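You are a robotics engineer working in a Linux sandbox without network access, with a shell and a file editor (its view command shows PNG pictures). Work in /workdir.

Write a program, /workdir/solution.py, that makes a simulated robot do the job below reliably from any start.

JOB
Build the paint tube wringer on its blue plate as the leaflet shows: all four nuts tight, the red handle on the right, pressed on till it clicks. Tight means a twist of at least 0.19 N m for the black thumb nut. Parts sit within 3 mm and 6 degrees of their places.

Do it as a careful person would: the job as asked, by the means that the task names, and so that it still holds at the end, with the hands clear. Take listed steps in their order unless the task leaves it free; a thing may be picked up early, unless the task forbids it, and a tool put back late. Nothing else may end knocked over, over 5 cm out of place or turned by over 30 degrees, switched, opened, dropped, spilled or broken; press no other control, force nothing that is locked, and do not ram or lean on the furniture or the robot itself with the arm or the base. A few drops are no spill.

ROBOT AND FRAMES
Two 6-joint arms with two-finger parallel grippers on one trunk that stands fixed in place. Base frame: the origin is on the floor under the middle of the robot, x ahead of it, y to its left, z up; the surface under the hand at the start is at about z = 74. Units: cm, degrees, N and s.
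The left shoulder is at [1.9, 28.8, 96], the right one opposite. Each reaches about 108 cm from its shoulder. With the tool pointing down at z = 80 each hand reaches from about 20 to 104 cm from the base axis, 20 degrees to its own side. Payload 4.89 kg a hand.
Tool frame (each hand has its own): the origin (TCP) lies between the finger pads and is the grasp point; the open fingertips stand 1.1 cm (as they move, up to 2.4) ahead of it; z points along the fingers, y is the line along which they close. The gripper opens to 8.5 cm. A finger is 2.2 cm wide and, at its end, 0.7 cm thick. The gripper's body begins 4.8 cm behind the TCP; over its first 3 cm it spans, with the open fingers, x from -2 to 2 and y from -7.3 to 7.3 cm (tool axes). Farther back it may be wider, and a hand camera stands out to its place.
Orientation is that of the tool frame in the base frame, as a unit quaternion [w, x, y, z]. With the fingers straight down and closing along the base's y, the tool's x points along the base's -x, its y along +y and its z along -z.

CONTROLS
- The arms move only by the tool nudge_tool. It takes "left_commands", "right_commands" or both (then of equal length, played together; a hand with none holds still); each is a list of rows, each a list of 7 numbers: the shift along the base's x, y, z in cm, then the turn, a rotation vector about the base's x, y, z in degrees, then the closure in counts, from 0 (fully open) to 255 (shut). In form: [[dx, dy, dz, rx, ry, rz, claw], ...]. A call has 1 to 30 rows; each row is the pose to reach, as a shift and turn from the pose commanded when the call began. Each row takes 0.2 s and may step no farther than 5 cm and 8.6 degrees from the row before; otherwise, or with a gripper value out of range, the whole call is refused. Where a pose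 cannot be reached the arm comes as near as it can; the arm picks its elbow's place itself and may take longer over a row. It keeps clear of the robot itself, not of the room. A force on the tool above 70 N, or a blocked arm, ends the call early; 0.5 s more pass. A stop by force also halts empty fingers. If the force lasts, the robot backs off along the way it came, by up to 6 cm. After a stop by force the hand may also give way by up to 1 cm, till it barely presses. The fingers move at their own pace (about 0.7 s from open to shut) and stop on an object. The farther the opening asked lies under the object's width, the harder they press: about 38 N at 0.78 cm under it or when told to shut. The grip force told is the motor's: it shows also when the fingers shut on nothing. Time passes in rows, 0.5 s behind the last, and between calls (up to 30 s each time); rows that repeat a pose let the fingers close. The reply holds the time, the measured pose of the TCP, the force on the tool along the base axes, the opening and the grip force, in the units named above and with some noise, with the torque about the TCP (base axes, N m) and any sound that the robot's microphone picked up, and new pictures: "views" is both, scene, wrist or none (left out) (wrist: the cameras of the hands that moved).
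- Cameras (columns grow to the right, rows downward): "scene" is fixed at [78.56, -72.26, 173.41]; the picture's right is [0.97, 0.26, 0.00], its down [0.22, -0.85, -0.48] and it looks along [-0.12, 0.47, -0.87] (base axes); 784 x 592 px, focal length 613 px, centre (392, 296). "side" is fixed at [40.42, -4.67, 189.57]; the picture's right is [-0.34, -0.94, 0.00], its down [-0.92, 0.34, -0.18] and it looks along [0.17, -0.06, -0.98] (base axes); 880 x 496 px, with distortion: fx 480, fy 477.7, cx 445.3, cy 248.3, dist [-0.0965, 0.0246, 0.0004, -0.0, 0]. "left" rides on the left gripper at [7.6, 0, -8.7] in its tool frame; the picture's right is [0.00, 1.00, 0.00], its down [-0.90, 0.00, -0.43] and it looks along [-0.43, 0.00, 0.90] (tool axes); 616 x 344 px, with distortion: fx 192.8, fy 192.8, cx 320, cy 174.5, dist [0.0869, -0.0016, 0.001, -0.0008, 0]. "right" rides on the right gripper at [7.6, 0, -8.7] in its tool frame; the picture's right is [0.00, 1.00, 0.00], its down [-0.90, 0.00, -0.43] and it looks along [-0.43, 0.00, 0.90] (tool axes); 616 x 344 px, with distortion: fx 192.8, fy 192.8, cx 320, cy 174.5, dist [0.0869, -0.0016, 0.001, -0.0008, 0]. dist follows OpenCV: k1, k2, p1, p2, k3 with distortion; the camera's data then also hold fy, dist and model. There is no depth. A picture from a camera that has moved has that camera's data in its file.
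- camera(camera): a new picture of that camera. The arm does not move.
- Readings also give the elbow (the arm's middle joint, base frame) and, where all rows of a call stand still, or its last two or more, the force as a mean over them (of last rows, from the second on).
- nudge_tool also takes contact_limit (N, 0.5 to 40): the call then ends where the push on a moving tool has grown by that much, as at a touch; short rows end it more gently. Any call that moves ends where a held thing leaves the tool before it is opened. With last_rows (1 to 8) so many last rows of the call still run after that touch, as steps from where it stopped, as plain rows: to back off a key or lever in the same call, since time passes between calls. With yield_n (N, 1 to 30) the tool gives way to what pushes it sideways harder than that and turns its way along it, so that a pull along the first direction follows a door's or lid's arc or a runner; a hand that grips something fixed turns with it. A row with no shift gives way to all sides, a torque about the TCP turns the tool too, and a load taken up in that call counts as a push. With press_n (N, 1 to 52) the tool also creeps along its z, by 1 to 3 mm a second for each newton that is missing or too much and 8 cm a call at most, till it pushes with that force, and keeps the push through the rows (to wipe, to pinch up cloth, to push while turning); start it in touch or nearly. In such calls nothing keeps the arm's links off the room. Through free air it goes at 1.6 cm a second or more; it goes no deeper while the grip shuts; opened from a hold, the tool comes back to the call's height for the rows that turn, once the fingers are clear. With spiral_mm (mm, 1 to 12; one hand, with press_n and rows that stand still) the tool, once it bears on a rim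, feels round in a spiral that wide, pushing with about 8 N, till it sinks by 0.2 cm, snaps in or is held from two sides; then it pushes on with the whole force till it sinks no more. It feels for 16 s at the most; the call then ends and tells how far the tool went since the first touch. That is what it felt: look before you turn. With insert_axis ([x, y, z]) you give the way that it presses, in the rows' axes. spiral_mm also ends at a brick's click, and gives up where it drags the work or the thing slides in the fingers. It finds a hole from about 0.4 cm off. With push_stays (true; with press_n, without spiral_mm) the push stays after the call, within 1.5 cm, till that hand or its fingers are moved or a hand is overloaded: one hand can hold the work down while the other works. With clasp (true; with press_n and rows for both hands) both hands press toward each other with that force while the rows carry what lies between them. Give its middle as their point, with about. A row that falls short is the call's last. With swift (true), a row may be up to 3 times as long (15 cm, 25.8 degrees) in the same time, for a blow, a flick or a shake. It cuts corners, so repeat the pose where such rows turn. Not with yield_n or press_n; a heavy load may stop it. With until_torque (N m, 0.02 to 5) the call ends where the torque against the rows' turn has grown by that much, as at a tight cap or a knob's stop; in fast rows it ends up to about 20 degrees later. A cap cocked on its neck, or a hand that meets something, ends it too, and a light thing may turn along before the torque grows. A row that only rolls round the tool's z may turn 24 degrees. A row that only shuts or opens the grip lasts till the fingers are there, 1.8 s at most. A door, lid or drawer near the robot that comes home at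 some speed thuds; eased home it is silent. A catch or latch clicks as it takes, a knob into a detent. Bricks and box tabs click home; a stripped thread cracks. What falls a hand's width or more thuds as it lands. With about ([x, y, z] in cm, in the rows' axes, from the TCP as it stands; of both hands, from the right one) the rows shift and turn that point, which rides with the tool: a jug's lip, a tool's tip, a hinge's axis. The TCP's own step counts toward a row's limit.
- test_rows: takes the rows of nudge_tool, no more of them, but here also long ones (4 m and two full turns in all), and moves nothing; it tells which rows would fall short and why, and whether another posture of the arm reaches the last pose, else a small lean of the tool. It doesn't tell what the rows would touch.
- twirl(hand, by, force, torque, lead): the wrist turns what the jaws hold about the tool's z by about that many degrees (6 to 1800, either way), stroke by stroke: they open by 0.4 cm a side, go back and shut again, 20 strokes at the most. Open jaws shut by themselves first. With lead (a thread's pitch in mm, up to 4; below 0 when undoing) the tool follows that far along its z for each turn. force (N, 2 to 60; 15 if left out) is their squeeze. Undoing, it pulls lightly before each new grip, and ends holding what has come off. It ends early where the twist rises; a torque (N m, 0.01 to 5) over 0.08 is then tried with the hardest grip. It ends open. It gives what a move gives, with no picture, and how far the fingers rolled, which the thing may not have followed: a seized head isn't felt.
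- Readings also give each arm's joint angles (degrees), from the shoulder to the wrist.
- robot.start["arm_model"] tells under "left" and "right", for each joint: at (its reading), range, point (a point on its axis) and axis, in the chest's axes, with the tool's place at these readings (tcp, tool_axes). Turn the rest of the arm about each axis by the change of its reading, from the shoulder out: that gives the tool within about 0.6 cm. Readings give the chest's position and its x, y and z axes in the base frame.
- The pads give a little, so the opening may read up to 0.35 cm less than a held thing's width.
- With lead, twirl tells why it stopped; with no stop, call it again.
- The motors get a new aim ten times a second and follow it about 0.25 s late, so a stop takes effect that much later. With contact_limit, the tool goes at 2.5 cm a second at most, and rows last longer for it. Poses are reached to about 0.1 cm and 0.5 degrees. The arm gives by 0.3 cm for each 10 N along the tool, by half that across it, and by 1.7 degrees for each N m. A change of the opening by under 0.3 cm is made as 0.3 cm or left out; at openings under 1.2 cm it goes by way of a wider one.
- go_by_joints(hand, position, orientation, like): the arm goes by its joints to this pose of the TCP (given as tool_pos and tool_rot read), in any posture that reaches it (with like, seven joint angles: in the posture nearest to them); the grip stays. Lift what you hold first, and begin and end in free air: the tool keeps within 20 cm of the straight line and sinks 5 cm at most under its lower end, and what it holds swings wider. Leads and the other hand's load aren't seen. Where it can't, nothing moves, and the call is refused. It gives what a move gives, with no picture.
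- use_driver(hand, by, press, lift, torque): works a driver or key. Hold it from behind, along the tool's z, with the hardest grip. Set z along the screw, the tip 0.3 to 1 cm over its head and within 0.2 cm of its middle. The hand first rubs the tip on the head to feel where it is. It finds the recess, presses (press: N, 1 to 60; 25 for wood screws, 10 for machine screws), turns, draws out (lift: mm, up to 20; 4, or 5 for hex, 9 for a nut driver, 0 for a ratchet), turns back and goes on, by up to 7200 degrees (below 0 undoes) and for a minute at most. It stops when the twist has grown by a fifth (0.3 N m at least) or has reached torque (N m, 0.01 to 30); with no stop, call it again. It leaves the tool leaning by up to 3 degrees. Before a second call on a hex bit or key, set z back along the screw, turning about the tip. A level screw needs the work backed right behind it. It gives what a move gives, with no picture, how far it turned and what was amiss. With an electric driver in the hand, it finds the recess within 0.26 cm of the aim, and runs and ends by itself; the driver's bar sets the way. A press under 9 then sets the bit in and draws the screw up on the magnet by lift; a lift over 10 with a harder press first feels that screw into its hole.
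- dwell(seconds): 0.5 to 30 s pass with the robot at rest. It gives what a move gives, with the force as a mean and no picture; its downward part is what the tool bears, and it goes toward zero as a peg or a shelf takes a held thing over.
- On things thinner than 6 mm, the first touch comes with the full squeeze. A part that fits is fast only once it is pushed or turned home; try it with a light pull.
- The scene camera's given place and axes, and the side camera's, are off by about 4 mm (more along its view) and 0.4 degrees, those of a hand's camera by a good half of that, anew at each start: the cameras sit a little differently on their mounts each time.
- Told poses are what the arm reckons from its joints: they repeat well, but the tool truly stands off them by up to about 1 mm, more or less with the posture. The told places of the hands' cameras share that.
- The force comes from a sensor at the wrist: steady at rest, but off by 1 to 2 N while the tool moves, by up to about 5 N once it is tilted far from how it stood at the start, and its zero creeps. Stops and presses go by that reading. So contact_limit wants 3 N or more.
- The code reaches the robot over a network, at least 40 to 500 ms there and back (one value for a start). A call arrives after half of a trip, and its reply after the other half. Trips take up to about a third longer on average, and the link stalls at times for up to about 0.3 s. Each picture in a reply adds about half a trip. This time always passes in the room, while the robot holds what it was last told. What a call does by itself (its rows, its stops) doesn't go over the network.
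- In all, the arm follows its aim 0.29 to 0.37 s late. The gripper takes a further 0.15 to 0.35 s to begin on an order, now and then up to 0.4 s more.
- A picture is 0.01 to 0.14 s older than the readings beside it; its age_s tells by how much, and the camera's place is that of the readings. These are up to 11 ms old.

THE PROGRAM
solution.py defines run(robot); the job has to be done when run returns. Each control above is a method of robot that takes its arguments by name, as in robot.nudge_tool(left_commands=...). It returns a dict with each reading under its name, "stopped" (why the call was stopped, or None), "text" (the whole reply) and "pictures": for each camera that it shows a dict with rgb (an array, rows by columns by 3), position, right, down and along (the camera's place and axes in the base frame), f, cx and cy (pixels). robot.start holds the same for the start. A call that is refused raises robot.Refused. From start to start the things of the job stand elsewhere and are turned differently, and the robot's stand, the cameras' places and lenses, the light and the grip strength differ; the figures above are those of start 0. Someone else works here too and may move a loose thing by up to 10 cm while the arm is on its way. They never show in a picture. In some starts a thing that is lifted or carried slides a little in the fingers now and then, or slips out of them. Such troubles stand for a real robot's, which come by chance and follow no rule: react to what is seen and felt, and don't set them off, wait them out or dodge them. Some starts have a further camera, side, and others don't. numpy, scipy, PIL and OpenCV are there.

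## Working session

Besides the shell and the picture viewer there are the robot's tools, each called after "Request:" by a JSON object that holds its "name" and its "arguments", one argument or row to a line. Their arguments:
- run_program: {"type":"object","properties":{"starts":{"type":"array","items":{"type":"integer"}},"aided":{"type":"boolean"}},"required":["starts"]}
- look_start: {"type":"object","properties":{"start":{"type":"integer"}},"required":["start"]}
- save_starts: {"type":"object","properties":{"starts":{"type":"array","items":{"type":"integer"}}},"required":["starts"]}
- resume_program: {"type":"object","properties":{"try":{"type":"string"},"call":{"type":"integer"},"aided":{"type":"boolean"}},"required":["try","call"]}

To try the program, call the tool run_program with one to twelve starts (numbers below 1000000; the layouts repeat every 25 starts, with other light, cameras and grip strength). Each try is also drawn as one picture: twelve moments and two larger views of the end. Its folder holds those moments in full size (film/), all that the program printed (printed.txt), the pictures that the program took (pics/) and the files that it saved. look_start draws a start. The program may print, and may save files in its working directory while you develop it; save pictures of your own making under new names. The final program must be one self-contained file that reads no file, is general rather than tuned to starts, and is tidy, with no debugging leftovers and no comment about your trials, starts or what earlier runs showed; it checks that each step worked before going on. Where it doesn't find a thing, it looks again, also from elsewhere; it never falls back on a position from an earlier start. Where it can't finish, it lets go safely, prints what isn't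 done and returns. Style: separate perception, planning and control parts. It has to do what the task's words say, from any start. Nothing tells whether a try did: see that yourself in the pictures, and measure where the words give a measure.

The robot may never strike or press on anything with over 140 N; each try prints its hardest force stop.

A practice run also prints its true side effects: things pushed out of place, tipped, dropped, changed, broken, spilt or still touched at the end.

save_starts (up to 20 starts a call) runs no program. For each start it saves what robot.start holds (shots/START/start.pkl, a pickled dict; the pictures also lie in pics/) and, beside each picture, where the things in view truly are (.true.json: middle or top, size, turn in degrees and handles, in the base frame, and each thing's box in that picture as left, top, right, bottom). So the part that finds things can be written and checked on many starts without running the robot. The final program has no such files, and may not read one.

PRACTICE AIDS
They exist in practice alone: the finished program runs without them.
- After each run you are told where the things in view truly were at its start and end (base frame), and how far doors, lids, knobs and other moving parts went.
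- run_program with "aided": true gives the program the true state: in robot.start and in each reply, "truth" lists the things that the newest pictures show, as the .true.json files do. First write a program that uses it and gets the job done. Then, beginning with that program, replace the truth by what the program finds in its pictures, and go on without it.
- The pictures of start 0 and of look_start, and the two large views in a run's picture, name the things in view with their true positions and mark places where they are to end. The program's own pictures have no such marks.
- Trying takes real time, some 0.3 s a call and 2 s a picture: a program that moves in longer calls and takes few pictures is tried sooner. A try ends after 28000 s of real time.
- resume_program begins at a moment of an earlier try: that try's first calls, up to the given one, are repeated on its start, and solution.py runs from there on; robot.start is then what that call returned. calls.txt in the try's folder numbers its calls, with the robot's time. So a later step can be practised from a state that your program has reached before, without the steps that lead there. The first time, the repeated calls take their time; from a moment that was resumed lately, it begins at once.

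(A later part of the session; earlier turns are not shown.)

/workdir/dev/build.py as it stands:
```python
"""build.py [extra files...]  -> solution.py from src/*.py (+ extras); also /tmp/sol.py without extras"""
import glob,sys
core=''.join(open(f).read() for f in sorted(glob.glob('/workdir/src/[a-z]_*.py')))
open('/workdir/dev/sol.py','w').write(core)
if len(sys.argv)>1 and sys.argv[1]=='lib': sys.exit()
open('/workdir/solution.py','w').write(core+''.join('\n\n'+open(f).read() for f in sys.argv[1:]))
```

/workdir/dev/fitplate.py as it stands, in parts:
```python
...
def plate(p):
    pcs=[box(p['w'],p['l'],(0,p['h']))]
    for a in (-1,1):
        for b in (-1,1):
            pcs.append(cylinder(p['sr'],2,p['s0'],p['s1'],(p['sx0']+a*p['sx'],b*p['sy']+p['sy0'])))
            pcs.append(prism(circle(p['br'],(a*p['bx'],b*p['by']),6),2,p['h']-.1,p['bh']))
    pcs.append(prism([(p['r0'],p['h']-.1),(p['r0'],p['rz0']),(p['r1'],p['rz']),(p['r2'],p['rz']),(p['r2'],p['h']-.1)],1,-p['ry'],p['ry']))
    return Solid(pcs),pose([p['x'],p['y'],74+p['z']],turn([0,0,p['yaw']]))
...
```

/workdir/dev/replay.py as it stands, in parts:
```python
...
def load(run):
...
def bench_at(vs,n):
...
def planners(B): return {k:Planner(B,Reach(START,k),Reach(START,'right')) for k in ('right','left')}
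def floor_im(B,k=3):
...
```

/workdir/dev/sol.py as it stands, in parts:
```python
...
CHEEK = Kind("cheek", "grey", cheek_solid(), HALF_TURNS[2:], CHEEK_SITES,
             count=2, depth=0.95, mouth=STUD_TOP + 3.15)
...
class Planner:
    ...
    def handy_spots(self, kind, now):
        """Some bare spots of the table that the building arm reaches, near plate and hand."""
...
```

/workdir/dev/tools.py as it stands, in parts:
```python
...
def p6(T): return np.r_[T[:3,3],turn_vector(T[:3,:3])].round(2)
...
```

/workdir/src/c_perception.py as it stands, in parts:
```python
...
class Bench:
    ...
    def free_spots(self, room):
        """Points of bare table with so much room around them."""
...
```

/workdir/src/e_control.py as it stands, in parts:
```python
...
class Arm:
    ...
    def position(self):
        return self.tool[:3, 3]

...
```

Request:
{"name": "run_program", "arguments": {
  "starts": [82,97,102,103,104,105,106,107,108,109],
  "aided": true
}}

```text
start 82: the program ran to its end; ended at 2564 s after 818 calls; force stops 0; side effects: none; picture: runs/019_start82/film.png
truly, at the start (base frame, cm): wringer cheek middle [61.8, -19.6, 77.1], turned 73.0 degrees; bronze bearing block middle [61.3, -7.6, 74.7], turned 13.0 degrees; black spacer block middle [88.3, -18.5, 75.2], turned 136.0 degrees; white bearing block middle [62.5, 12.9, 74.7], turned -92.0 degrees; red bridge bar middle [65.4, -38.4, 76.1], turned -87.0 degrees; wringer cheek middle [59.8, 4.9, 77.1], turned -118.0 degrees; bronze bearing block middle [80.0, -10.1, 74.7], turned 19.0 degrees; black spacer block middle [70.1, -7.8, 75.2], turned 162.0 degrees; white bearing block middle [70.0, 5.5, 74.7], turned -45.0 degrees; red bridge bar middle [65.6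, -43.2, 76.1], turned -87.0 degrees; silver roller middle [80.9, -45.9, 76.7], turned 157.0 degrees; gold roller middle [86.5, -46.5, 76.7], turned 137.0 degrees; black thumb nut middle [59.4, -52.0, 74.6], turned -122.0 degrees; black thumb nut middle [65.1, -47.4, 75.4], turned -164.0 degrees; black thumb nut middle [54.3, -55.4, 74.6], turned 23.0 degrees; black thumb nut middle [72.2, -55.7, 74.8], turned 117.0 degrees
truly, at the end (base frame, cm): wringer cheek middle [78.5, -18.7, 77.9], turned 90.0 degrees; bronze bearing block middle [78.5, -29.3, 76.3], turned -91.0 degrees; black spacer block middle [78.6, -18.7, 78.3], turned 90.0 degrees; white bearing block middle [78.5, -29.3, 80.3], turned -90.0 degrees; red bridge bar middle [78.5, -18.7, 81.6], turned -90.0 degrees; wringer cheek middle [78.5, -29.3, 77.9], turned -90.0 degrees; bronze bearing block middle [78.6, -18.7, 76.3], turned 90.0 degrees; black spacer block middle [78.5, -29.3, 78.3], turned 90.0 degrees; white bearing block middle [78.6, -18.7, 80.3], turned -90.0 degrees; red bridge bar middle [78.5, -29.3, 81.6], turned -90.0 degrees; silver roller middle [78.5, -24.1, 77.1], turned 18.0 degrees; gold roller middle [78.6, -24.9, 79.6], turned 46.0 degrees; black thumb nut middle [75.9, -18.7, 82.7], turned -127.0 degrees; black thumb nut middle [81.1, -18.7, 82.7], turned -135.0 degrees; black thumb nut middle [75.9, -29.3, 82.7], turned -148.0 degrees; black thumb nut middle [81.1, -29.3, 82.7], turned -85.0 degrees
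bronze block: it is no longer where it was
(drop red bar)
red bar: it has slipped out of the fingers
(drop thumb nut)
thumb nut: it has slipped out of the fingers
thumb nut: it has slipped out of the fingers
(drop thumb nut)
thumb nut: it has slipped out of the fingers
(drop thumb nut)
thumb nut: it has slipped out of the fingers
The wringer is built.
calls 818 time 2563.9 cpu 191

start 97: the program ran to its end; ended at 3534 s after 1180 calls; force stops 0; side effects: none; picture: runs/019_start97/film.png
truly, at the start (base frame, cm): wringer cheek middle [60.6, 5.6, 77.1], turned 71.0 degrees; bronze bearing block middle [64.9, 11.1, 74.7], turned -159.0 degrees; black spacer block middle [65.6, -7.8, 75.2], turned 48.0 degrees; white bearing block middle [79.8, 0.2, 74.7], turned -161.0 degrees; red bridge bar middle [72.5, -29.8, 76.1], turned -90.0 degrees; wringer cheek middle [86.4, -12.3, 77.1], turned -32.0 degrees; bronze bearing block middle [87.3, 7.0, 74.7], turned 117.0 degrees; black spacer block middle [83.2, 18.9, 75.2], turned -33.0 degrees; white bearing block middle [106.9, 13.1, 74.7], turned -125.0 degrees; red bridge bar middle [72.5, -34.6, 76.1], turned -90.0 degrees; silver roller middle [83.2, -32.1, 76.7], turned 158.0 degrees; gold roller middle [88.8, -32.6, 76.7], turned 138.0 degrees; black thumb nut middle [52.6, -29.0, 74.6], turned 75.0 degrees; black thumb nut middle [76.3, -41.6, 75.4], turned -169.0 degrees; black thumb nut middle [52.5, -47.2, 74.6], turned -21.0 degrees; black thumb nut middle [70.4, -44.7, 75.4], turned 37.0 degrees
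truly, at the end (base frame, cm): wringer cheek middle [78.5, -19.3, 77.9], turned 90.0 degrees; bronze bearing block middle [78.5, -19.3, 76.3], turned 90.0 degrees; black spacer block middle [78.5, -8.7, 78.3], turned 90.0 degrees; white bearing block middle [78.5, -8.7, 80.3], turned 90.0 degrees; red bridge bar middle [78.4, -8.7, 81.6], turned -90.0 degrees; wringer cheek middle [78.5, -8.7, 77.9], turned 90.0 degrees; bronze bearing block middle [78.5, -8.8, 76.3], turned 90.0 degrees; black spacer block middle [78.5, -19.3, 78.3], turned -90.0 degrees; white bearing block middle [78.5, -19.3, 80.3], turned -90.0 degrees; red bridge bar middle [78.6, -19.3, 81.6], turned -90.0 degrees; silver roller middle [78.5, -13.9, 77.1], turned 178.0 degrees; gold roller middle [78.5, -14.9, 79.6], turned 146.0 degrees; black thumb nut middle [81.1, -19.3, 82.7], turned 45.0 degrees; black thumb nut middle [81.1, -8.7, 82.7], turned -180.0 degrees; black thumb nut middle [75.9, -19.3, 82.7], turned -8.0 degrees; black thumb nut middle [75.9, -8.7, 82.7], turned -125.0 degrees
(drop cheek)
cheek: it has slipped out of the fingers
cheek: it has slipped out of the fingers
(drop cheek)
cheek: it has slipped out of the fingers
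bronze block: it has slipped out of the fingers
bronze block: it has slipped out of the fingers
(drop black spacer)
black spacer: it has slipped out of the fingers
red bar: it has slipped out of the fingers
(drop thumb nut)
thumb nut: it has slipped out of the fingers
thumb nut: it did not run down its stud
thumb nut: it has slipped out of the fingers
(drop thumb nut)
thumb nut: it has slipped out of the fingers
(drop red handle)
red handle: it has slipped out of the fingers
red handle: it has slipped out of the fingers
The wringer is built.
calls 1180 time 3533.6 cpu 425

start 102: the program ran to its end; ended at 2639 s after 962 calls; force stops 0; side effects: none; picture: runs/019_start102/film.png
truly, at the start (base frame, cm): wringer cheek middle [56.1, -21.8, 77.1], turned 40.0 degrees; bronze bearing block middle [58.7, -34.0, 74.7], turned 52.0 degrees; black spacer block middle [62.6, -11.5, 75.2], turned -59.0 degrees; white bearing block middle [64.9, 1.2, 74.7], turned -4.0 degrees; red bridge bar middle [67.8, -45.2, 76.1], turned -92.0 degrees; wringer cheek middle [85.3, -29.6, 77.1], turned 86.0 degrees; bronze bearing block middle [78.8, 2.0, 74.7], turned 113.0 degrees; black spacer block middle [81.2, -8.4, 75.2], turned 60.0 degrees; white bearing block middle [75.7, -9.2, 74.7], turned -11.0 degrees; red bridge bar middle [67.6, -50.0, 76.1], turned -92.0 degrees; silver roller middle [80.8, -45.6, 76.7], turned 173.0 degrees; gold roller middle [86.4, -44.6, 76.7], turned 153.0 degrees; black thumb nut middle [55.7, -46.1, 74.6], turned 15.0 degrees; black thumb nut middle [69.5, -54.9, 75.4], turned -96.0 degrees; black thumb nut middle [53.9, -53.8, 74.6], turned -162.0 degrees; black thumb nut middle [70.1, -61.3, 75.4], turned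 -92.0 degrees
truly, at the end (base frame, cm): wringer cheek middle [73.5, -29.3, 77.9], turned -90.0 degrees; bronze bearing block middle [73.5, -18.7, 76.3], turned 90.0 degrees; black spacer block middle [73.5, -18.7, 78.3], turned -91.0 degrees; white bearing block middle [73.5, -29.3, 80.3], turned -90.0 degrees; red bridge bar middle [73.6, -18.8, 81.6], turned 90.0 degrees; wringer cheek middle [73.5, -18.7, 77.9], turned 89.0 degrees; bronze bearing block middle [73.5, -29.3, 76.3], turned -90.0 degrees; black spacer block middle [73.5, -29.3, 78.3], turned 90.0 degrees; white bearing block middle [73.5, -18.7, 80.3], turned -91.0 degrees; red bridge bar middle [73.5, -29.3, 81.6], turned -90.0 degrees; silver roller middle [73.5, -24.0, 77.1], turned 0.0 degrees; gold roller middle [73.4, -24.8, 79.6], turned -180.0 degrees; black thumb nut middle [76.1, -29.3, 82.7], turned -174.0 degrees; black thumb nut middle [76.1, -18.7, 82.7], turned -80.0 degrees; black thumb nut middle [70.9, -18.7, 82.7], turned -152.0 degrees; black thumb nut middle [70.9, -29.3, 82.7], turned -102.0 degrees
(drop cheek)
cheek: it has slipped out of the fingers
(drop bronze block)
bronze block: it has slipped out of the fingers
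(drop bronze block)
bronze block: it has slipped out of the fingers
(drop black spacer)
black spacer: it has slipped out of the fingers
(drop gold roller)
gold roller: it has slipped out of the fingers
(drop red bar)
red bar: it has slipped out of the fingers
(drop thumb nut)
thumb nut: it has slipped out of the fingers
(drop thumb nut)
thumb nut: it has slipped out of the fingers
(drop thumb nut)
thumb nut: it has slipped out of the fingers
(drop red handle)
red handle: it has slipped out of the fingers
The wringer is built.
calls 962 time 2639.1 cpu 242

start 103: the program ran to its end; ended at 3845 s after 1245 calls; force stops 0; side effects: none; picture: runs/019_start103/film.png
truly, at the start (base frame, cm): wringer cheek middle [95.2, -22.9, 77.1], turned -120.0 degrees; bronze bearing block middle [94.8, -12.2, 74.7], turned -81.0 degrees; black spacer block middle [67.4, -6.2, 75.2], turned -126.0 degrees; white bearing block middle [89.1, 14.9, 74.7], turned -69.0 degrees; red bridge bar middle [77.6, -36.6, 76.1], turned -91.0 degrees; wringer cheek middle [79.8, 4.5, 77.1], turned -28.0 degrees; bronze bearing block middle [87.0, -4.5, 74.7], turned -28.0 degrees; black spacer block middle [67.9, -14.9, 75.2], turned 122.0 degrees; white bearing block middle [99.3, 11.6, 74.7], turned 69.0 degrees; red bridge bar middle [77.5, -41.4, 76.1], turned -91.0 degrees; silver roller middle [88.4, -43.4, 76.7], turned 163.0 degrees; gold roller middle [94.1, -43.4, 76.7], turned 143.0 degrees; black thumb nut middle [68.9, -40.0, 74.6], turned 42.0 degrees; black thumb nut middle [81.8, -47.7, 75.4], turned -37.0 degrees; black thumb nut middle [76.7, -55.7, 75.1], turned 48.0 degrees; black thumb nut middle [81.6, -53.8, 75.4], turned -110.0 degrees
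truly, at the end (base frame, cm): wringer cheek middle [83.5, -13.7, 77.9], turned -90.0 degrees; bronze bearing block middle [83.5, -24.3, 76.3], turned -89.0 degrees; black spacer block middle [83.5, -24.3, 78.3], turned -90.0 degrees; white bearing block middle [83.5, -13.7, 80.3], turned -90.0 degrees; red bridge bar middle [83.5, -13.7, 81.6], turned 91.0 degrees; wringer cheek middle [83.4, -24.3, 77.9], turned -90.0 degrees; bronze bearing block middle [83.4, -13.6, 76.3], turned -90.0 degrees; black spacer block middle [83.5, -13.6, 78.3], turned 90.0 degrees; white bearing block middle [83.5, -24.3, 80.3], turned 90.0 degrees; red bridge bar middle [83.4, -24.3, 81.6], turned -90.0 degrees; silver roller middle [83.5, -19.1, 77.1], turned 0.0 degrees; gold roller middle [83.5, -19.8, 79.6], turned -180.0 degrees; black thumb nut middle [80.9, -13.7, 82.7], turned -46.0 degrees; black thumb nut middle [86.1, -13.7, 82.7], turned -44.0 degrees; black thumb nut middle [80.9, -24.3, 82.7], turned 178.0 degrees; black thumb nut middle [86.1, -24.3, 82.7], turned -128.0 degrees
(drop silver roller)
silver roller: it has slipped out of the fingers
(drop gold roller)
gold roller: it has slipped out of the fingers
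(drop red bar)
red bar: it has slipped out of the fingers
(drop thumb nut)
thumb nut: it has slipped out of the fingers
thumb nut: it did not run down its stud
(drop thumb nut)
thumb nut: it has slipped out of the fingers
thumb nut: the fingers met something on their way to it
thumb nut: the fingers met something on their way to it
(drop red handle)
red handle: it has slipped out of the fingers
red handle: the fingers did not close on it as they should
The wringer is built.
calls 1245 time 3844.6 cpu 452

start 104: the program ran to its end; ended at 711 s after 200 calls; force stops 0; side effects: none; picture: runs/019_start104/film.png
truly, at the start (base frame, cm): wringer cheek middle [94.8, -7.0, 77.1], turned -173.0 degrees; bronze bearing block middle [74.0, 9.8, 74.7], turned 76.0 degrees; black spacer block middle [69.5, -19.6, 75.2], turned 169.0 degrees; white bearing block middle [95.9, 7.2, 74.7], turned -39.0 degrees; red bridge bar middle [64.5, -28.9, 76.1], turned -82.0 degrees; wringer cheek middle [85.6, 2.2, 77.1], turned 122.0 degrees; bronze bearing block middle [75.8, 2.5, 74.7], turned -13.0 degrees; black spacer block middle [82.7, 18.2, 75.2], turned -6.0 degrees; white bearing block middle [68.7, -6.1, 74.7], turned 118.0 degrees; red bridge bar middle [65.1, -33.6, 76.1], turned -82.0 degrees; silver roller middle [89.8, -38.3, 76.7], turned -176.0 degrees; gold roller middle [95.1, -36.3, 76.7], turned 164.0 degrees; black thumb nut middle [63.1, -47.5, 75.4], turned -96.0 degrees; black thumb nut middle [68.9, -36.8, 75.4], turned 27.0 degrees; black thumb nut middle [62.7, -52.3, 74.6], turned -108.0 degrees; black thumb nut middle [77.2, -43.0, 74.6], turned -173.0 degrees
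truly, at the end (base frame, cm): wringer cheek middle [59.1, -13.0, 74.8], turned 180.0 degrees; bronze bearing block middle [74.0, 9.8, 74.7], turned 76.0 degrees; black spacer block middle [69.5, -19.6, 75.2], turned 169.0 degrees; white bearing block middle [95.9, 7.2, 74.7], turned -39.0 degrees; red bridge bar middle [64.5, -28.9, 76.1], turned -82.0 degrees; wringer cheek middle [63.0, 5.0, 77.1], turned 120.0 degrees; bronze bearing block middle [75.8, 2.5, 74.7], turned -13.0 degrees; black spacer block middle [82.7, 18.2, 75.2], turned -6.0 degrees; white bearing block middle [68.7, -6.1, 74.7], turned 118.0 degrees; red bridge bar middle [65.1, -33.6, 76.1], turned -82.0 degrees; silver roller middle [89.8, -38.3, 76.7], turned -176.0 degrees; gold roller middle [95.1, -36.3, 76.7], turned 164.0 degrees; black thumb nut middle [63.1, -47.5, 75.4], turned -96.0 degrees; black thumb nut middle [68.9, -36.8, 75.4], turned 27.0 degrees; black thumb nut middle [62.7, -52.3, 74.6], turned -108.0 degrees; black thumb nut middle [77.2, -43.0, 74.6], turned -173.0 degrees
(drop cheek)
cheek: it has slipped out of the fingers
cheek: it lies where the fingers cannot take it
cheek: it lies where the fingers cannot take it
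cheek: it lies where the fingers cannot take it
cheek: it lies where the fingers cannot take it
cheek: it lies where the fingers cannot take it
cheek: it lies where the fingers cannot take it
cheek: it lies where the fingers cannot take it
cheek: it lies where the fingers cannot take it
cheek: it lies where the fingers cannot take it
cheek: it lies where the fingers cannot take it
cheek: it lies where the fingers cannot take it
cheek: it lies where the fingers cannot take it
cheek: it lies where the fingers cannot take it
cheek: it lies where the fingers cannot take it
cheek: it lies where the fingers cannot take it
cheek: it lies where the fingers cannot take it
cheek: it lies where the fingers cannot take it
Stopped: the cheek could not be fitted. Not done: cheek, cheek, bronze block, bronze block, silver roller, black spacer, black spacer, gold roller, white block, white block, red bar, red bar, thumb nut, thumb nut, thumb nut, thumb nut, red handle
calls 200 time 710.8 cpu 220

start 105: the program ran to its end; ended at 2495 s after 824 calls; force stops 0; side effects: none; picture: runs/019_start105/film.png
truly, at the start (base frame, cm): wringer cheek middle [58.5, -20.6, 77.1], turned 107.0 degrees; bronze bearing block middle [80.7, 0.6, 74.7], turned 140.0 degrees; black spacer block middle [64.2, -13.3, 75.2], turned 136.0 degrees; white bearing block middle [57.2, -3.1, 74.7], turned 115.0 degrees; red bridge bar middle [68.9, -35.0, 76.1], turned -120.0 degrees; wringer cheek middle [92.3, 18.2, 77.1], turned 65.0 degrees; bronze bearing block middle [88.0, -10.4, 74.7], turned -62.0 degrees; black spacer block middle [66.6, -8.2, 75.2], turned 180.0 degrees; white bearing block middle [73.4, 16.0, 74.7], turned -74.0 degrees; red bridge bar middle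 [66.4, -39.2, 76.1], turned -120.0 degrees; silver roller middle [82.9, -35.0, 76.7], turned 143.0 degrees; gold roller middle [88.2, -37.0, 76.7], turned 123.0 degrees; black thumb nut middle [61.2, -42.7, 75.4], turned -120.0 degrees; black thumb nut middle [66.0, -45.5, 75.4], turned -120.0 degrees; black thumb nut middle [56.3, -44.9, 74.8], turned -88.0 degrees; black thumb nut middle [63.7, -54.0, 75.0], turned 117.0 degrees
truly, at the end (base frame, cm): wringer cheek middle [78.5, -8.7, 77.9], turned -90.0 degrees; bronze bearing block middle [78.5, -19.3, 76.3], turned 90.0 degrees; black spacer block middle [78.5, -8.7, 78.3], turned 90.0 degrees; white bearing block middle [78.5, -8.7, 80.3], turned 90.0 degrees; red bridge bar middle [78.5, -8.7, 81.6], turned 90.0 degrees; wringer cheek middle [78.5, -19.3, 77.9], turned 91.0 degrees; bronze bearing block middle [78.5, -8.7, 76.3], turned -90.0 degrees; black spacer block middle [78.5, -19.3, 78.3], turned -90.0 degrees; white bearing block middle [78.5, -19.3, 80.3], turned -90.0 degrees; red bridge bar middle [78.5, -19.3, 81.6], turned -90.0 degrees; silver roller middle [78.5, -14.0, 77.1], turned 0.0 degrees; gold roller middle [78.4, -14.9, 79.6], turned 92.0 degrees; black thumb nut middle [81.1, -8.7, 82.7], turned -149.0 degrees; black thumb nut middle [81.1, -19.3, 82.7], turned -131.0 degrees; black thumb nut middle [75.9, -19.3, 82.7], turned 78.0 degrees; black thumb nut middle [75.9, -8.7, 82.7], turned 179.0 degrees
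(drop cheek)
cheek: it has slipped out of the fingers
(drop bronze block)
bronze block: it has slipped out of the fingers
(drop silver roller)
silver roller: it has slipped out of the fingers
(drop black spacer)
black spacer: it has slipped out of the fingers
(drop black spacer)
black spacer: it has slipped out of the fingers
(drop red bar)
red bar: it has slipped out of the fingers
(drop thumb nut)
thumb nut: it has slipped out of the fingers
(drop thumb nut)
thumb nut: it has slipped out of the fingers
(drop red handle)
red handle: it has slipped out of the fingers
The wringer is built.
calls 824 time 2495.1 cpu 206

start 106: the program ran to its end; ended at 2354 s after 768 calls; force stops 0; side effects: none; picture: runs/019_start106/film.png
truly, at the start (base frame, cm): wringer cheek middle [60.4, -17.7, 77.1], turned -177.0 degrees; bronze bearing block middle [78.9, -19.9, 74.7], turned -34.0 degrees; black spacer block middle [65.9, 9.4, 75.2], turned 93.0 degrees; white bearing block middle [73.1, 27.1, 74.7], turned -74.0 degrees; red bridge bar middle [65.3, -30.7, 76.1], turned -94.0 degrees; wringer cheek middle [51.0, 20.2, 77.1], turned 59.0 degrees; bronze bearing block middle [81.6, 6.8, 74.7], turned -97.0 degrees; black spacer block middle [62.7, -0.2, 75.2], turned 90.0 degrees; white bearing block middle [54.8, -17.5, 74.7], turned 158.0 degrees; red bridge bar middle [64.9, -35.5, 76.1], turned -94.0 degrees; silver roller middle [76.7, -34.5, 76.7], turned 151.0 degrees; gold roller middle [82.2, -35.6, 76.7], turned 131.0 degrees; black thumb nut middle [52.8, -35.0, 74.6], turned -104.0 degrees; black thumb nut middle [62.4, -41.3, 75.4], turned -161.0 degrees; black thumb nut middle [50.9, -41.7, 74.6], turned 139.0 degrees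; black thumb nut middle [68.6, -48.4, 75.4], turned 176.0 degrees
truly, at the end (base frame, cm): wringer cheek middle [68.5, -8.7, 77.9], turned -90.0 degrees; bronze bearing block middle [68.5, -8.6, 76.3], turned -90.0 degrees; black spacer block middle [68.5, -19.3, 78.3], turned 90.0 degrees; white bearing block middle [68.5, -19.3, 80.3], turned -90.0 degrees; red bridge bar middle [68.5, -8.7, 81.6], turned -91.0 degrees; wringer cheek middle [68.5, -19.3, 77.9], turned 90.0 degrees; bronze bearing block middle [68.5, -19.3, 76.3], turned -90.0 degrees; black spacer block middle [68.5, -8.6, 78.3], turned -90.0 degrees; white bearing block middle [68.5, -8.7, 80.3], turned 90.0 degrees; red bridge bar middle [68.5, -19.3, 81.6], turned -89.0 degrees; silver roller middle [68.5, -14.0, 77.1], turned 102.0 degrees; gold roller middle [68.6, -14.8, 79.6], turned 93.0 degrees; black thumb nut middle [71.1, -8.7, 82.7], turned -105.0 degrees; black thumb nut middle [71.1, -19.3, 82.7], turned -167.0 degrees; black thumb nut middle [65.9, -8.7, 82.7], turned 135.0 degrees; black thumb nut middle [65.9, -19.3, 82.7], turned -179.0 degrees
(drop cheek)
cheek: it has slipped out of the fingers
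(drop silver roller)
silver roller: it has slipped out of the fingers
(drop black spacer)
black spacer: it has slipped out of the fingers
black spacer: it has slipped out of the fingers
(drop gold roller)
gold roller: it has slipped out of the fingers
(drop white block)
white block: it has slipped out of the fingers
(drop thumb nut)
thumb nut: it has slipped out of the fingers
The wringer is built.
calls 768 time 2354.3 cpu 212

start 107: the program ran to its end; ended at 2627 s after 821 calls; force stops 0; side effects: none; picture: runs/019_start107/film.png
truly, at the start (base frame, cm): wringer cheek middle [61.8, -19.6, 77.1], turned 73.0 degrees; bronze bearing block middle [61.3, -7.6, 74.7], turned 13.0 degrees; black spacer block middle [88.3, -18.5, 75.2], turned 136.0 degrees; white bearing block middle [62.5, 12.9, 74.7], turned -92.0 degrees; red bridge bar middle [65.4, -38.4, 76.1], turned -87.0 degrees; wringer cheek middle [59.8, 4.9, 77.1], turned -118.0 degrees; bronze bearing block middle [80.0, -10.1, 74.7], turned 19.0 degrees; black spacer block middle [70.1, -7.8, 75.2], turned 162.0 degrees; white bearing block middle [70.0, 5.5, 74.7], turned -45.0 degrees; red bridge bar middle [65.6, -43.2, 76.1], turned -87.0 degrees; silver roller middle [80.9, -45.9, 76.7], turned 157.0 degrees; gold roller middle [86.6, -46.5, 76.7], turned 137.0 degrees; black thumb nut middle [59.5, -52.0, 74.6], turned -122.0 degrees; black thumb nut middle [65.1, -47.3, 75.4], turned -164.0 degrees; black thumb nut middle [54.3, -55.3, 74.6], turned 23.0 degrees; black thumb nut middle [72.2, -55.7, 74.8], turned 117.0 degrees
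truly, at the end (base frame, cm): wringer cheek middle [78.5, -18.7, 77.9], turned 90.0 degrees; bronze bearing block middle [78.5, -29.3, 76.3], turned -90.0 degrees; black spacer block middle [78.6, -18.6, 78.3], turned 90.0 degrees; white bearing block middle [78.5, -29.3, 80.3], turned 90.0 degrees; red bridge bar middle [78.5, -18.7, 81.6], turned 90.0 degrees; wringer cheek middle [78.5, -29.3, 77.9], turned -90.0 degrees; bronze bearing block middle [78.6, -18.6, 76.3], turned 90.0 degrees; black spacer block middle [78.5, -29.3, 78.3], turned 90.0 degrees; white bearing block middle [78.6, -18.7, 80.3], turned -90.0 degrees; red bridge bar middle [78.5, -29.3, 81.6], turned -90.0 degrees; silver roller middle [78.5, -23.9, 77.1], turned 0.0 degrees; gold roller middle [78.6, -24.7, 79.6], turned 0.0 degrees; black thumb nut middle [75.9, -18.7, 82.7], turned -146.0 degrees; black thumb nut middle [81.1, -18.7, 82.7], turned -130.0 degrees; black thumb nut middle [75.9, -29.3, 82.7], turned 44.0 degrees; black thumb nut middle [81.1, -29.3, 82.7], turned 91.0 degrees
bronze block: it is no longer where it was
(drop silver roller)
silver roller: it has slipped out of the fingers
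(drop gold roller)
gold roller: it has slipped out of the fingers
(drop white block)
white block: it has slipped out of the fingers
(drop red bar)
red bar: it has slipped out of the fingers
thumb nut: it did not run down its stud
(drop thumb nut)
thumb nut: it has slipped out of the fingers
The wringer is built.
calls 821 time 2626.6 cpu 217

start 108: the program ran to its end; ended at 2586 s after 877 calls; force stops 0; side effects: none; picture: runs/019_start108/film.png
truly, at the start (base frame, cm): wringer cheek middle [79.9, -25.1, 77.1], turned -58.0 degrees; bronze bearing block middle [58.6, 0.2, 74.7], turned -12.0 degrees; black spacer block middle [55.6, -7.5, 75.2], turned 70.0 degrees; white bearing block middle [74.0, -1.6, 74.7], turned 66.0 degrees; red bridge bar middle [62.0, -36.5, 76.1], turned -90.0 degrees; wringer cheek middle [79.2, 7.4, 77.1], turned 172.0 degrees; bronze bearing block middle [50.5, -6.6, 74.7], turned 67.0 degrees; black spacer block middle [56.3, -15.4, 75.2], turned -39.0 degrees; white bearing block middle [50.0, 9.0, 74.7], turned 112.0 degrees; red bridge bar middle [62.0, -41.3, 76.1], turned -90.0 degrees; silver roller middle [73.6, -39.1, 76.7], turned 172.0 degrees; gold roller middle [79.2, -38.2, 76.7], turned 152.0 degrees; black thumb nut middle [52.9, -29.9, 74.6], turned -154.0 degrees; black thumb nut middle [64.8, -47.0, 75.4], turned -90.0 degrees; black thumb nut middle [42.9, -48.6, 74.6], turned 128.0 degrees; black thumb nut middle [60.2, -54.6, 75.4], turned 70.0 degrees
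truly, at the end (base frame, cm): wringer cheek middle [68.5, -13.7, 77.9], turned 90.0 degrees; bronze bearing block middle [68.6, -24.3, 76.3], turned 90.0 degrees; black spacer block middle [68.5, -24.3, 78.3], turned -90.0 degrees; white bearing block middle [68.5, -13.7, 80.3], turned -89.0 degrees; red bridge bar middle [68.5, -13.7, 81.6], turned -90.0 degrees; wringer cheek middle [68.5, -24.3, 77.9], turned -90.0 degrees; bronze bearing block middle [68.6, -13.6, 76.3], turned 91.0 degrees; black spacer block middle [68.5, -13.6, 78.3], turned -90.0 degrees; white bearing block middle [68.5, -24.3, 80.3], turned 90.0 degrees; red bridge bar middle [68.6, -24.2, 81.6], turned -90.0 degrees; silver roller middle [68.5, -19.0, 77.1], turned 24.0 degrees; gold roller middle [68.5, -19.8, 79.6], turned 88.0 degrees; black thumb nut middle [71.1, -13.7, 82.7], turned -178.0 degrees; black thumb nut middle [71.1, -24.3, 82.7], turned -96.0 degrees; black thumb nut middle [65.9, -24.3, 82.7], turned 132.0 degrees; black thumb nut middle [65.9, -13.7, 82.7], turned -46.0 degrees
(drop bronze block)
bronze block: it has slipped out of the fingers
(drop bronze block)
bronze block: it has slipped out of the fingers
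bronze block: the fingers met something on their way to it
bronze block: the fingers met something on their way to it
(drop black spacer)
black spacer: it has slipped out of the fingers
(drop white block)
white block: it has slipped out of the fingers
(drop red bar)
red bar: it has slipped out of the fingers
(drop thumb nut)
thumb nut: it has slipped out of the fingers
(drop thumb nut)
thumb nut: it has slipped out of the fingers
The wringer is built.
calls 877 time 2585.6 cpu 219

start 109: the program ran to its end; ended at 2814 s after 930 calls; force stops 0; side effects: none; picture: runs/019_start109/film.png
truly, at the start (base frame, cm): wringer cheek middle [80.3, 16.3, 77.1], turned -118.0 degrees; bronze bearing block middle [65.5, 2.1, 74.7], turned 129.0 degrees; black spacer block middle [79.7, 3.8, 75.2], turned 36.0 degrees; white bearing block middle [65.0, 21.3, 74.7], turned 41.0 degrees; red bridge bar middle [67.0, -26.5, 76.1], turned -90.0 degrees; wringer cheek middle [83.7, -18.4, 77.1], turned -138.0 degrees; bronze bearing block middle [71.7, 5.7, 74.7], turned -39.0 degrees; black spacer block middle [58.5, 20.1, 75.2], turned 53.0 degrees; white bearing block middle [85.3, 28.3, 74.7], turned -99.0 degrees; red bridge bar middle [67.0, -31.3, 76.1], turned -90.0 degrees; silver roller middle [76.6, -31.5, 76.7], turned 162.0 degrees; gold roller middle [82.3, -31.6, 76.7], turned 142.0 degrees; black thumb nut middle [59.3, -22.6, 74.6], turned 171.0 degrees; black thumb nut middle [69.8, -37.0, 75.4], turned -90.0 degrees; black thumb nut middle [67.8, -43.7, 75.4], turned -7.0 degrees; black thumb nut middle [75.3, -44.0, 74.6], turned 169.0 degrees
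truly, at the end (base frame, cm): wringer cheek middle [73.5, -14.3, 77.9], turned -90.0 degrees; bronze bearing block middle [73.5, -3.7, 76.3], turned 90.0 degrees; black spacer block middle [73.5, -3.7, 78.3], turned 90.0 degrees; white bearing block middle [73.5, -3.7, 80.3], turned 90.0 degrees; red bridge bar middle [73.5, -3.7, 81.6], turned -89.0 degrees; wringer cheek middle [73.5, -3.7, 77.9], turned -90.0 degrees; bronze bearing block middle [73.6, -14.3, 76.3], turned -90.0 degrees; black spacer block middle [73.5, -14.3, 78.3], turned 90.0 degrees; white bearing block middle [73.5, -14.3, 80.3], turned -90.0 degrees; red bridge bar middle [73.6, -14.3, 81.6], turned -90.0 degrees; silver roller middle [73.5, -9.2, 77.1], turned 14.0 degrees; gold roller middle [73.5, -9.9, 79.6], turned 63.0 degrees; black thumb nut middle [76.1, -3.7, 82.7], turned 144.0 degrees; black thumb nut middle [76.1, -14.3, 82.7], turned 47.0 degrees; black thumb nut middle [70.9, -3.7, 82.7], turned -158.0 degrees; black thumb nut middle [70.9, -14.3, 82.7], turned 134.0 degrees
(drop cheek)
cheek: it has slipped out of the fingers
(drop bronze block)
bronze block: it has slipped out of the fingers
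(drop red bar)
red bar: it has slipped out of the fingers
(drop thumb nut)
thumb nut: it has slipped out of the fingers
(drop thumb nut)
thumb nut: it has slipped out of the fingers
(drop thumb nut)
thumb nut: it has slipped out of the fingers
thumb nut: there is no clear way for the arm
The wringer is built.
calls 930 time 2813.6 cpu 259
```

```bash
cd /workdir; grep -n "TROUBLE\|DROP\|= locate\|grasp_\|set_down_pose" runs/019_start104/trace.txt | cut -c1-220 | head -24
```

```text
71:   = locate cheek [ 94.74  -6.91  77.12  -0.     0.   -82.77] tilt0 sc0.66 ev229 TRUE-[ 0.06 -0.09 -0.02] tilt 0 cpu7.1
72:   = grasp_for_seat None cpu0.1
73:   = set_down_pose [ 58.71 -13.    80.41   0.   170.    -0.  ] cpu0.0
74:   = grasp_to_shift [Grasp([   0.28    0.      3.27  122.05 -122.05  -10.68] w7.6 o8.5 seat0), [ 94.45  -6.95  80.39 -10.72 169.68   0.94]] cpu0.3
86:   = set_down_pose [ 58.7  -13.    80.36   0.   169.76  -0.  ] cpu0.0
87:   ! DROP cheek
91:   ! TROUBLE it has slipped out of the fingers
108:   = locate cheek [ 97.82  -6.97  74.76 -72.48  64.05 -64.05] tilt90 sc0.85 ev369 TRUE-[ 0.08 -0.13  0.04] tilt 90 cpu3.9
109:   = grasp_for_seat None cpu0.0
110:   = set_down_pose [ 60.01 -13.    76.06   0.   155.    -0.  ] cpu0.1
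111:   = grasp_to_shift [Grasp([  1.45   0.     0.72 -50.54 -50.54  79.33] w7.6 o8.5 seat0), [ 98.82  -6.85  76.02  -9.55 154.74   2.12]] cpu0.4
124:   = set_down_pose [ 59.91 -13.    76.07   0.   155.12  -0.  ] cpu0.1
138:   = locate cheek [  85.68    2.22   77.2     0.     -0.   -148.04] tilt0 sc0.64 ev142 TRUE-[-0.08 -0.02 -0.1 ] tilt 0 cpu7.8
139:   = grasp_for_seat None cpu0.1
140:   = set_down_pose [ 63.     5.    79.19  90.   155.88   0.  ] cpu0.0
141:   = grasp_to_shift [Grasp([   0.      0.      2.04  127.28 -127.28    0.  ] w7.6 o8.5 seat0), [ 85.68   2.22  79.24  87.32 157.4   -0.  ]] cpu0.2
154:   = set_down_pose [  63.      5.     79.25  -89.85 -155.62   -0.28] cpu0.0
169:   = locate cheek [ 59.04 -12.97  74.82 -69.09  69.58 -69.58] tilt90 sc0.87 ev360 TRUE-[ 0.06 -0.03 -0.02] tilt 90 cpu4.0
170:   = grasp_for_seat None cpu0.0
171:   = set_down_pose None cpu0.0
172:   = set_down_pose None cpu0.0
173:   = set_down_pose None cpu0.0
174:   = set_down_pose None cpu0.0
175:   = set_down_pose None cpu0.0
```

```bash
cd /workdir && for s in 82 97 102 103 105 106 107 108 109; do echo "== $s"; grep "in_column\|TROUBLE" runs/019_start$s/trace.txt | grep -v "slipped" | cut -c1-170; done
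```

```text
== 82
   ! TROUBLE it is no longer where it was
   = in_column red bar [ 78.34 -29.01  81.11   0.    -0.    -0.25] tilt0 sc0.00 ev0 TRUE-[ 0.16 10.31  0.49] tilt 0 cpu0.7
   = in_column thumb nut [ 81.17 -29.23  83.33 -22.14  -0.6    8.65] tilt22 sc0.10 ev-2 TRUE-[-0.07 10.53 -0.63] tilt 0 cpu0.4
   = in_column thumb nut [ 76.53 -29.21  83.32   3.17  24.08   1.3 ] tilt24 sc0.09 ev-4 TRUE-[ 4.57 -0.09 -0.62] tilt 0 cpu0.3
== 97
   = in_column cheek [78.04 -8.39 79.73  0.   -0.   -0.88] tilt0 sc0.00 ev-0 TRUE-[11.26 -2.91 -4.93] tilt 90 cpu3.2
   = in_column black spacer [78.49 -8.66 77.66 15.24  0.88 -1.26] tilt15 sc0.27 ev16 TRUE-[-11.39  -0.84  -2.46] tilt 0 cpu1.3
   ! TROUBLE it did not run down its stud
== 102
   = in_column cheek [ 74.2  -29.23  86.67   2.7    0.06   2.96] tilt3 sc0.11 ev-22 TRUE-[-0.6  10.53 -8.77] tilt 0 cpu3.4
   = in_column bronze block [ 73.06 -18.67  76.28   0.    -0.    -1.45] tilt0 sc0.00 ev-0 TRUE-[-10.66  -3.53  -0.88] tilt 90 cpu1.4
   = in_column bronze block [ 73.03 -29.27  76.35   0.    -0.    -1.67] tilt0 sc0.00 ev-0 TRUE-[ 0.47 10.57 -0.05] tilt 0 cpu1.4
   = in_column red bar [ 73.72 -18.73  81.62   0.    -0.    -0.64] tilt0 sc0.00 ev-0 TRUE-[-12.12  -3.57  -6.82] tilt 90 cpu0.9
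== 103
   = in_column silver roller [ 83.5  -18.92  80.43 -12.82  -0.64   1.12] tilt13 sc0.16 ev-7 TRUE-[ -0.4  -10.18  -3.63] tilt 111 cpu1.6
   = in_column red bar [ 83.73 -13.67  81.49  -0.    -0.    -0.03] tilt0 sc0.00 ev-0 TRUE-[-11.93  -3.53  -6.99] tilt 180 cpu0.8
   ! TROUBLE it did not run down its stud
   ! TROUBLE the fingers met something on their way to it
   ! TROUBLE the fingers met something on their way to it
   ! TROUBLE the fingers did not close on it as they should
== 105
   = in_column bronze block [ 78.5  -19.23  76.46   0.    -0.     0.19] tilt0 sc0.73 ev105 TRUE-[-0.   -0.07 -0.16] tilt 0 cpu1.3
   = in_column black spacer [78.54 -8.34 77.73 -0.66  1.66 -1.81] tilt2 sc0.23 ev14 TRUE-[-14.34  -4.96  -2.53] tilt 0 cpu1.2
   = in_column black spacer [ 78.45 -19.3   78.41   0.    -0.     0.83] tilt0 sc0.73 ev96 TRUE-[-0.05 -0.   -0.11] tilt 180 cpu1.2
== 106
   = in_column cheek [ 69.17 -18.81  86.26   5.29  -0.43  -0.19] tilt5 sc0.15 ev-43 TRUE-[  3.43  -4.89 -10.66] tilt 104 cpu3.2
   = in_column black spacer [ 68.47  -8.47  78.03 -12.75  -1.38   2.13] tilt13 sc0.24 ev25 TRUE-[ 7.03 11.37 -2.83] tilt 0 cpu1.2
== 107
   ! TROUBLE it is no longer where it was
   = in_column silver roller [ 78.05 -24.49  78.3    0.     0.     6.39] tilt0 sc0.53 ev28 TRUE-[ 0.05 -0.91  0.9 ] tilt 53 cpu1.6
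   = in_column white block [ 79.1  -29.62  80.74   4.63   7.6   23.7 ] tilt9 sc0.34 ev5 TRUE-[-0.5  10.92 -0.44] tilt 0 cpu0.4
   = in_column red bar [ 78.67 -18.67  81.65   0.    -0.    -0.13] tilt0 sc0.00 ev-0 TRUE-[-11.37  -7.73  -7.15] tilt 180 cpu0.8
   ! TROUBLE it did not run down its stud
   = in_column thumb nut [ 76.31 -29.1   83.67  -7.08  -7.88  -0.34] tilt11 sc0.12 ev-5 TRUE-[ 4.79 -0.2  -0.97] tilt 0 cpu0.4
== 108
   = in_column bronze block [ 68.21 -13.54  76.39   0.    -0.    -0.35] tilt0 sc0.00 ev-0 TRUE-[-8.81  1.34 -1.69] tilt 0 cpu1.3
   ! TROUBLE the fingers met something on their way to it
   ! TROUBLE the fingers met something on their way to it
   = in_column white block [ 69.22 -14.04  79.55   0.    -0.   -16.16] tilt0 sc0.38 ev12 TRUE-[-1.52 11.74 -4.85] tilt 180 cpu0.4
== 109
   = in_column bronze block [ 73.5  -14.17  76.41   0.    -0.     0.1 ] tilt0 sc0.71 ev92 TRUE-[-0.   -0.13 -0.11] tilt 0 cpu1.3
   = in_column red bar [73.79 -3.61 81.65  0.   -0.    0.14] tilt0 sc0.00 ev-0 TRUE-[-11.19  -3.59  -7.15] tilt 0 cpu0.9
   = in_column thumb nut [ 76.35 -14.03  83.54   2.32  -1.1    2.18] tilt3 sc0.06 ev-3 TRUE-[-0.25 10.33 -0.84] tilt 0 cpu0.4
   = in_column thumb nut [ 71.69 -14.11  83.45  -4.24  -8.41  -3.08] tilt9 sc0.08 ev-3 TRUE-[ 4.41 -0.19 -0.75] tilt 0 cpu0.4
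   ! TROUBLE there is no clear way for the arm
```

```bash
cd /workdir && python dev/build.py lib && cat > /tmp/t5.py <<'E'
import sys; sys.path.insert(0,'/workdir/dev')
from replay import *
vs=load('019_start104'); n=vs[-1].n
B=bench_at(vs,n); PL=planners(B)['right']
x=min([t for t in B.loose if t.kind is CHEEK],key=lambda t:t.position[2]); print(p6(x.place),B.plate.position)
print('spots',PL.handy_spots(CHEEK,x.place), len(B.free_spots(CHEEK.solid.radius+4.5)),CHEEK.solid.radius)
B.loose.remove(x); print('without',PL.handy_spots(CHEEK,x.place)); B.loose.append(x)
a,b=floor_im(B,2); cv2.imwrite('/workdir/v/fl104.png',np.hstack([a,b]))
E
OMP_NUM_THREADS=1 timeout 300 python -u /tmp/t5.py
```

```text
[ 59.04 -12.97  74.79  69.46  69.01  69.01] [ 82.428 -18.887  73.993]
spots [] 259 5.000249993750312
without [array([ 59.   , -13.   ,  73.993]), array([ 55.   , -17.   ,  73.993]), array([57.   , -7.   , 73.993]), array([ 53.   , -11.   ,  73.993])]
```

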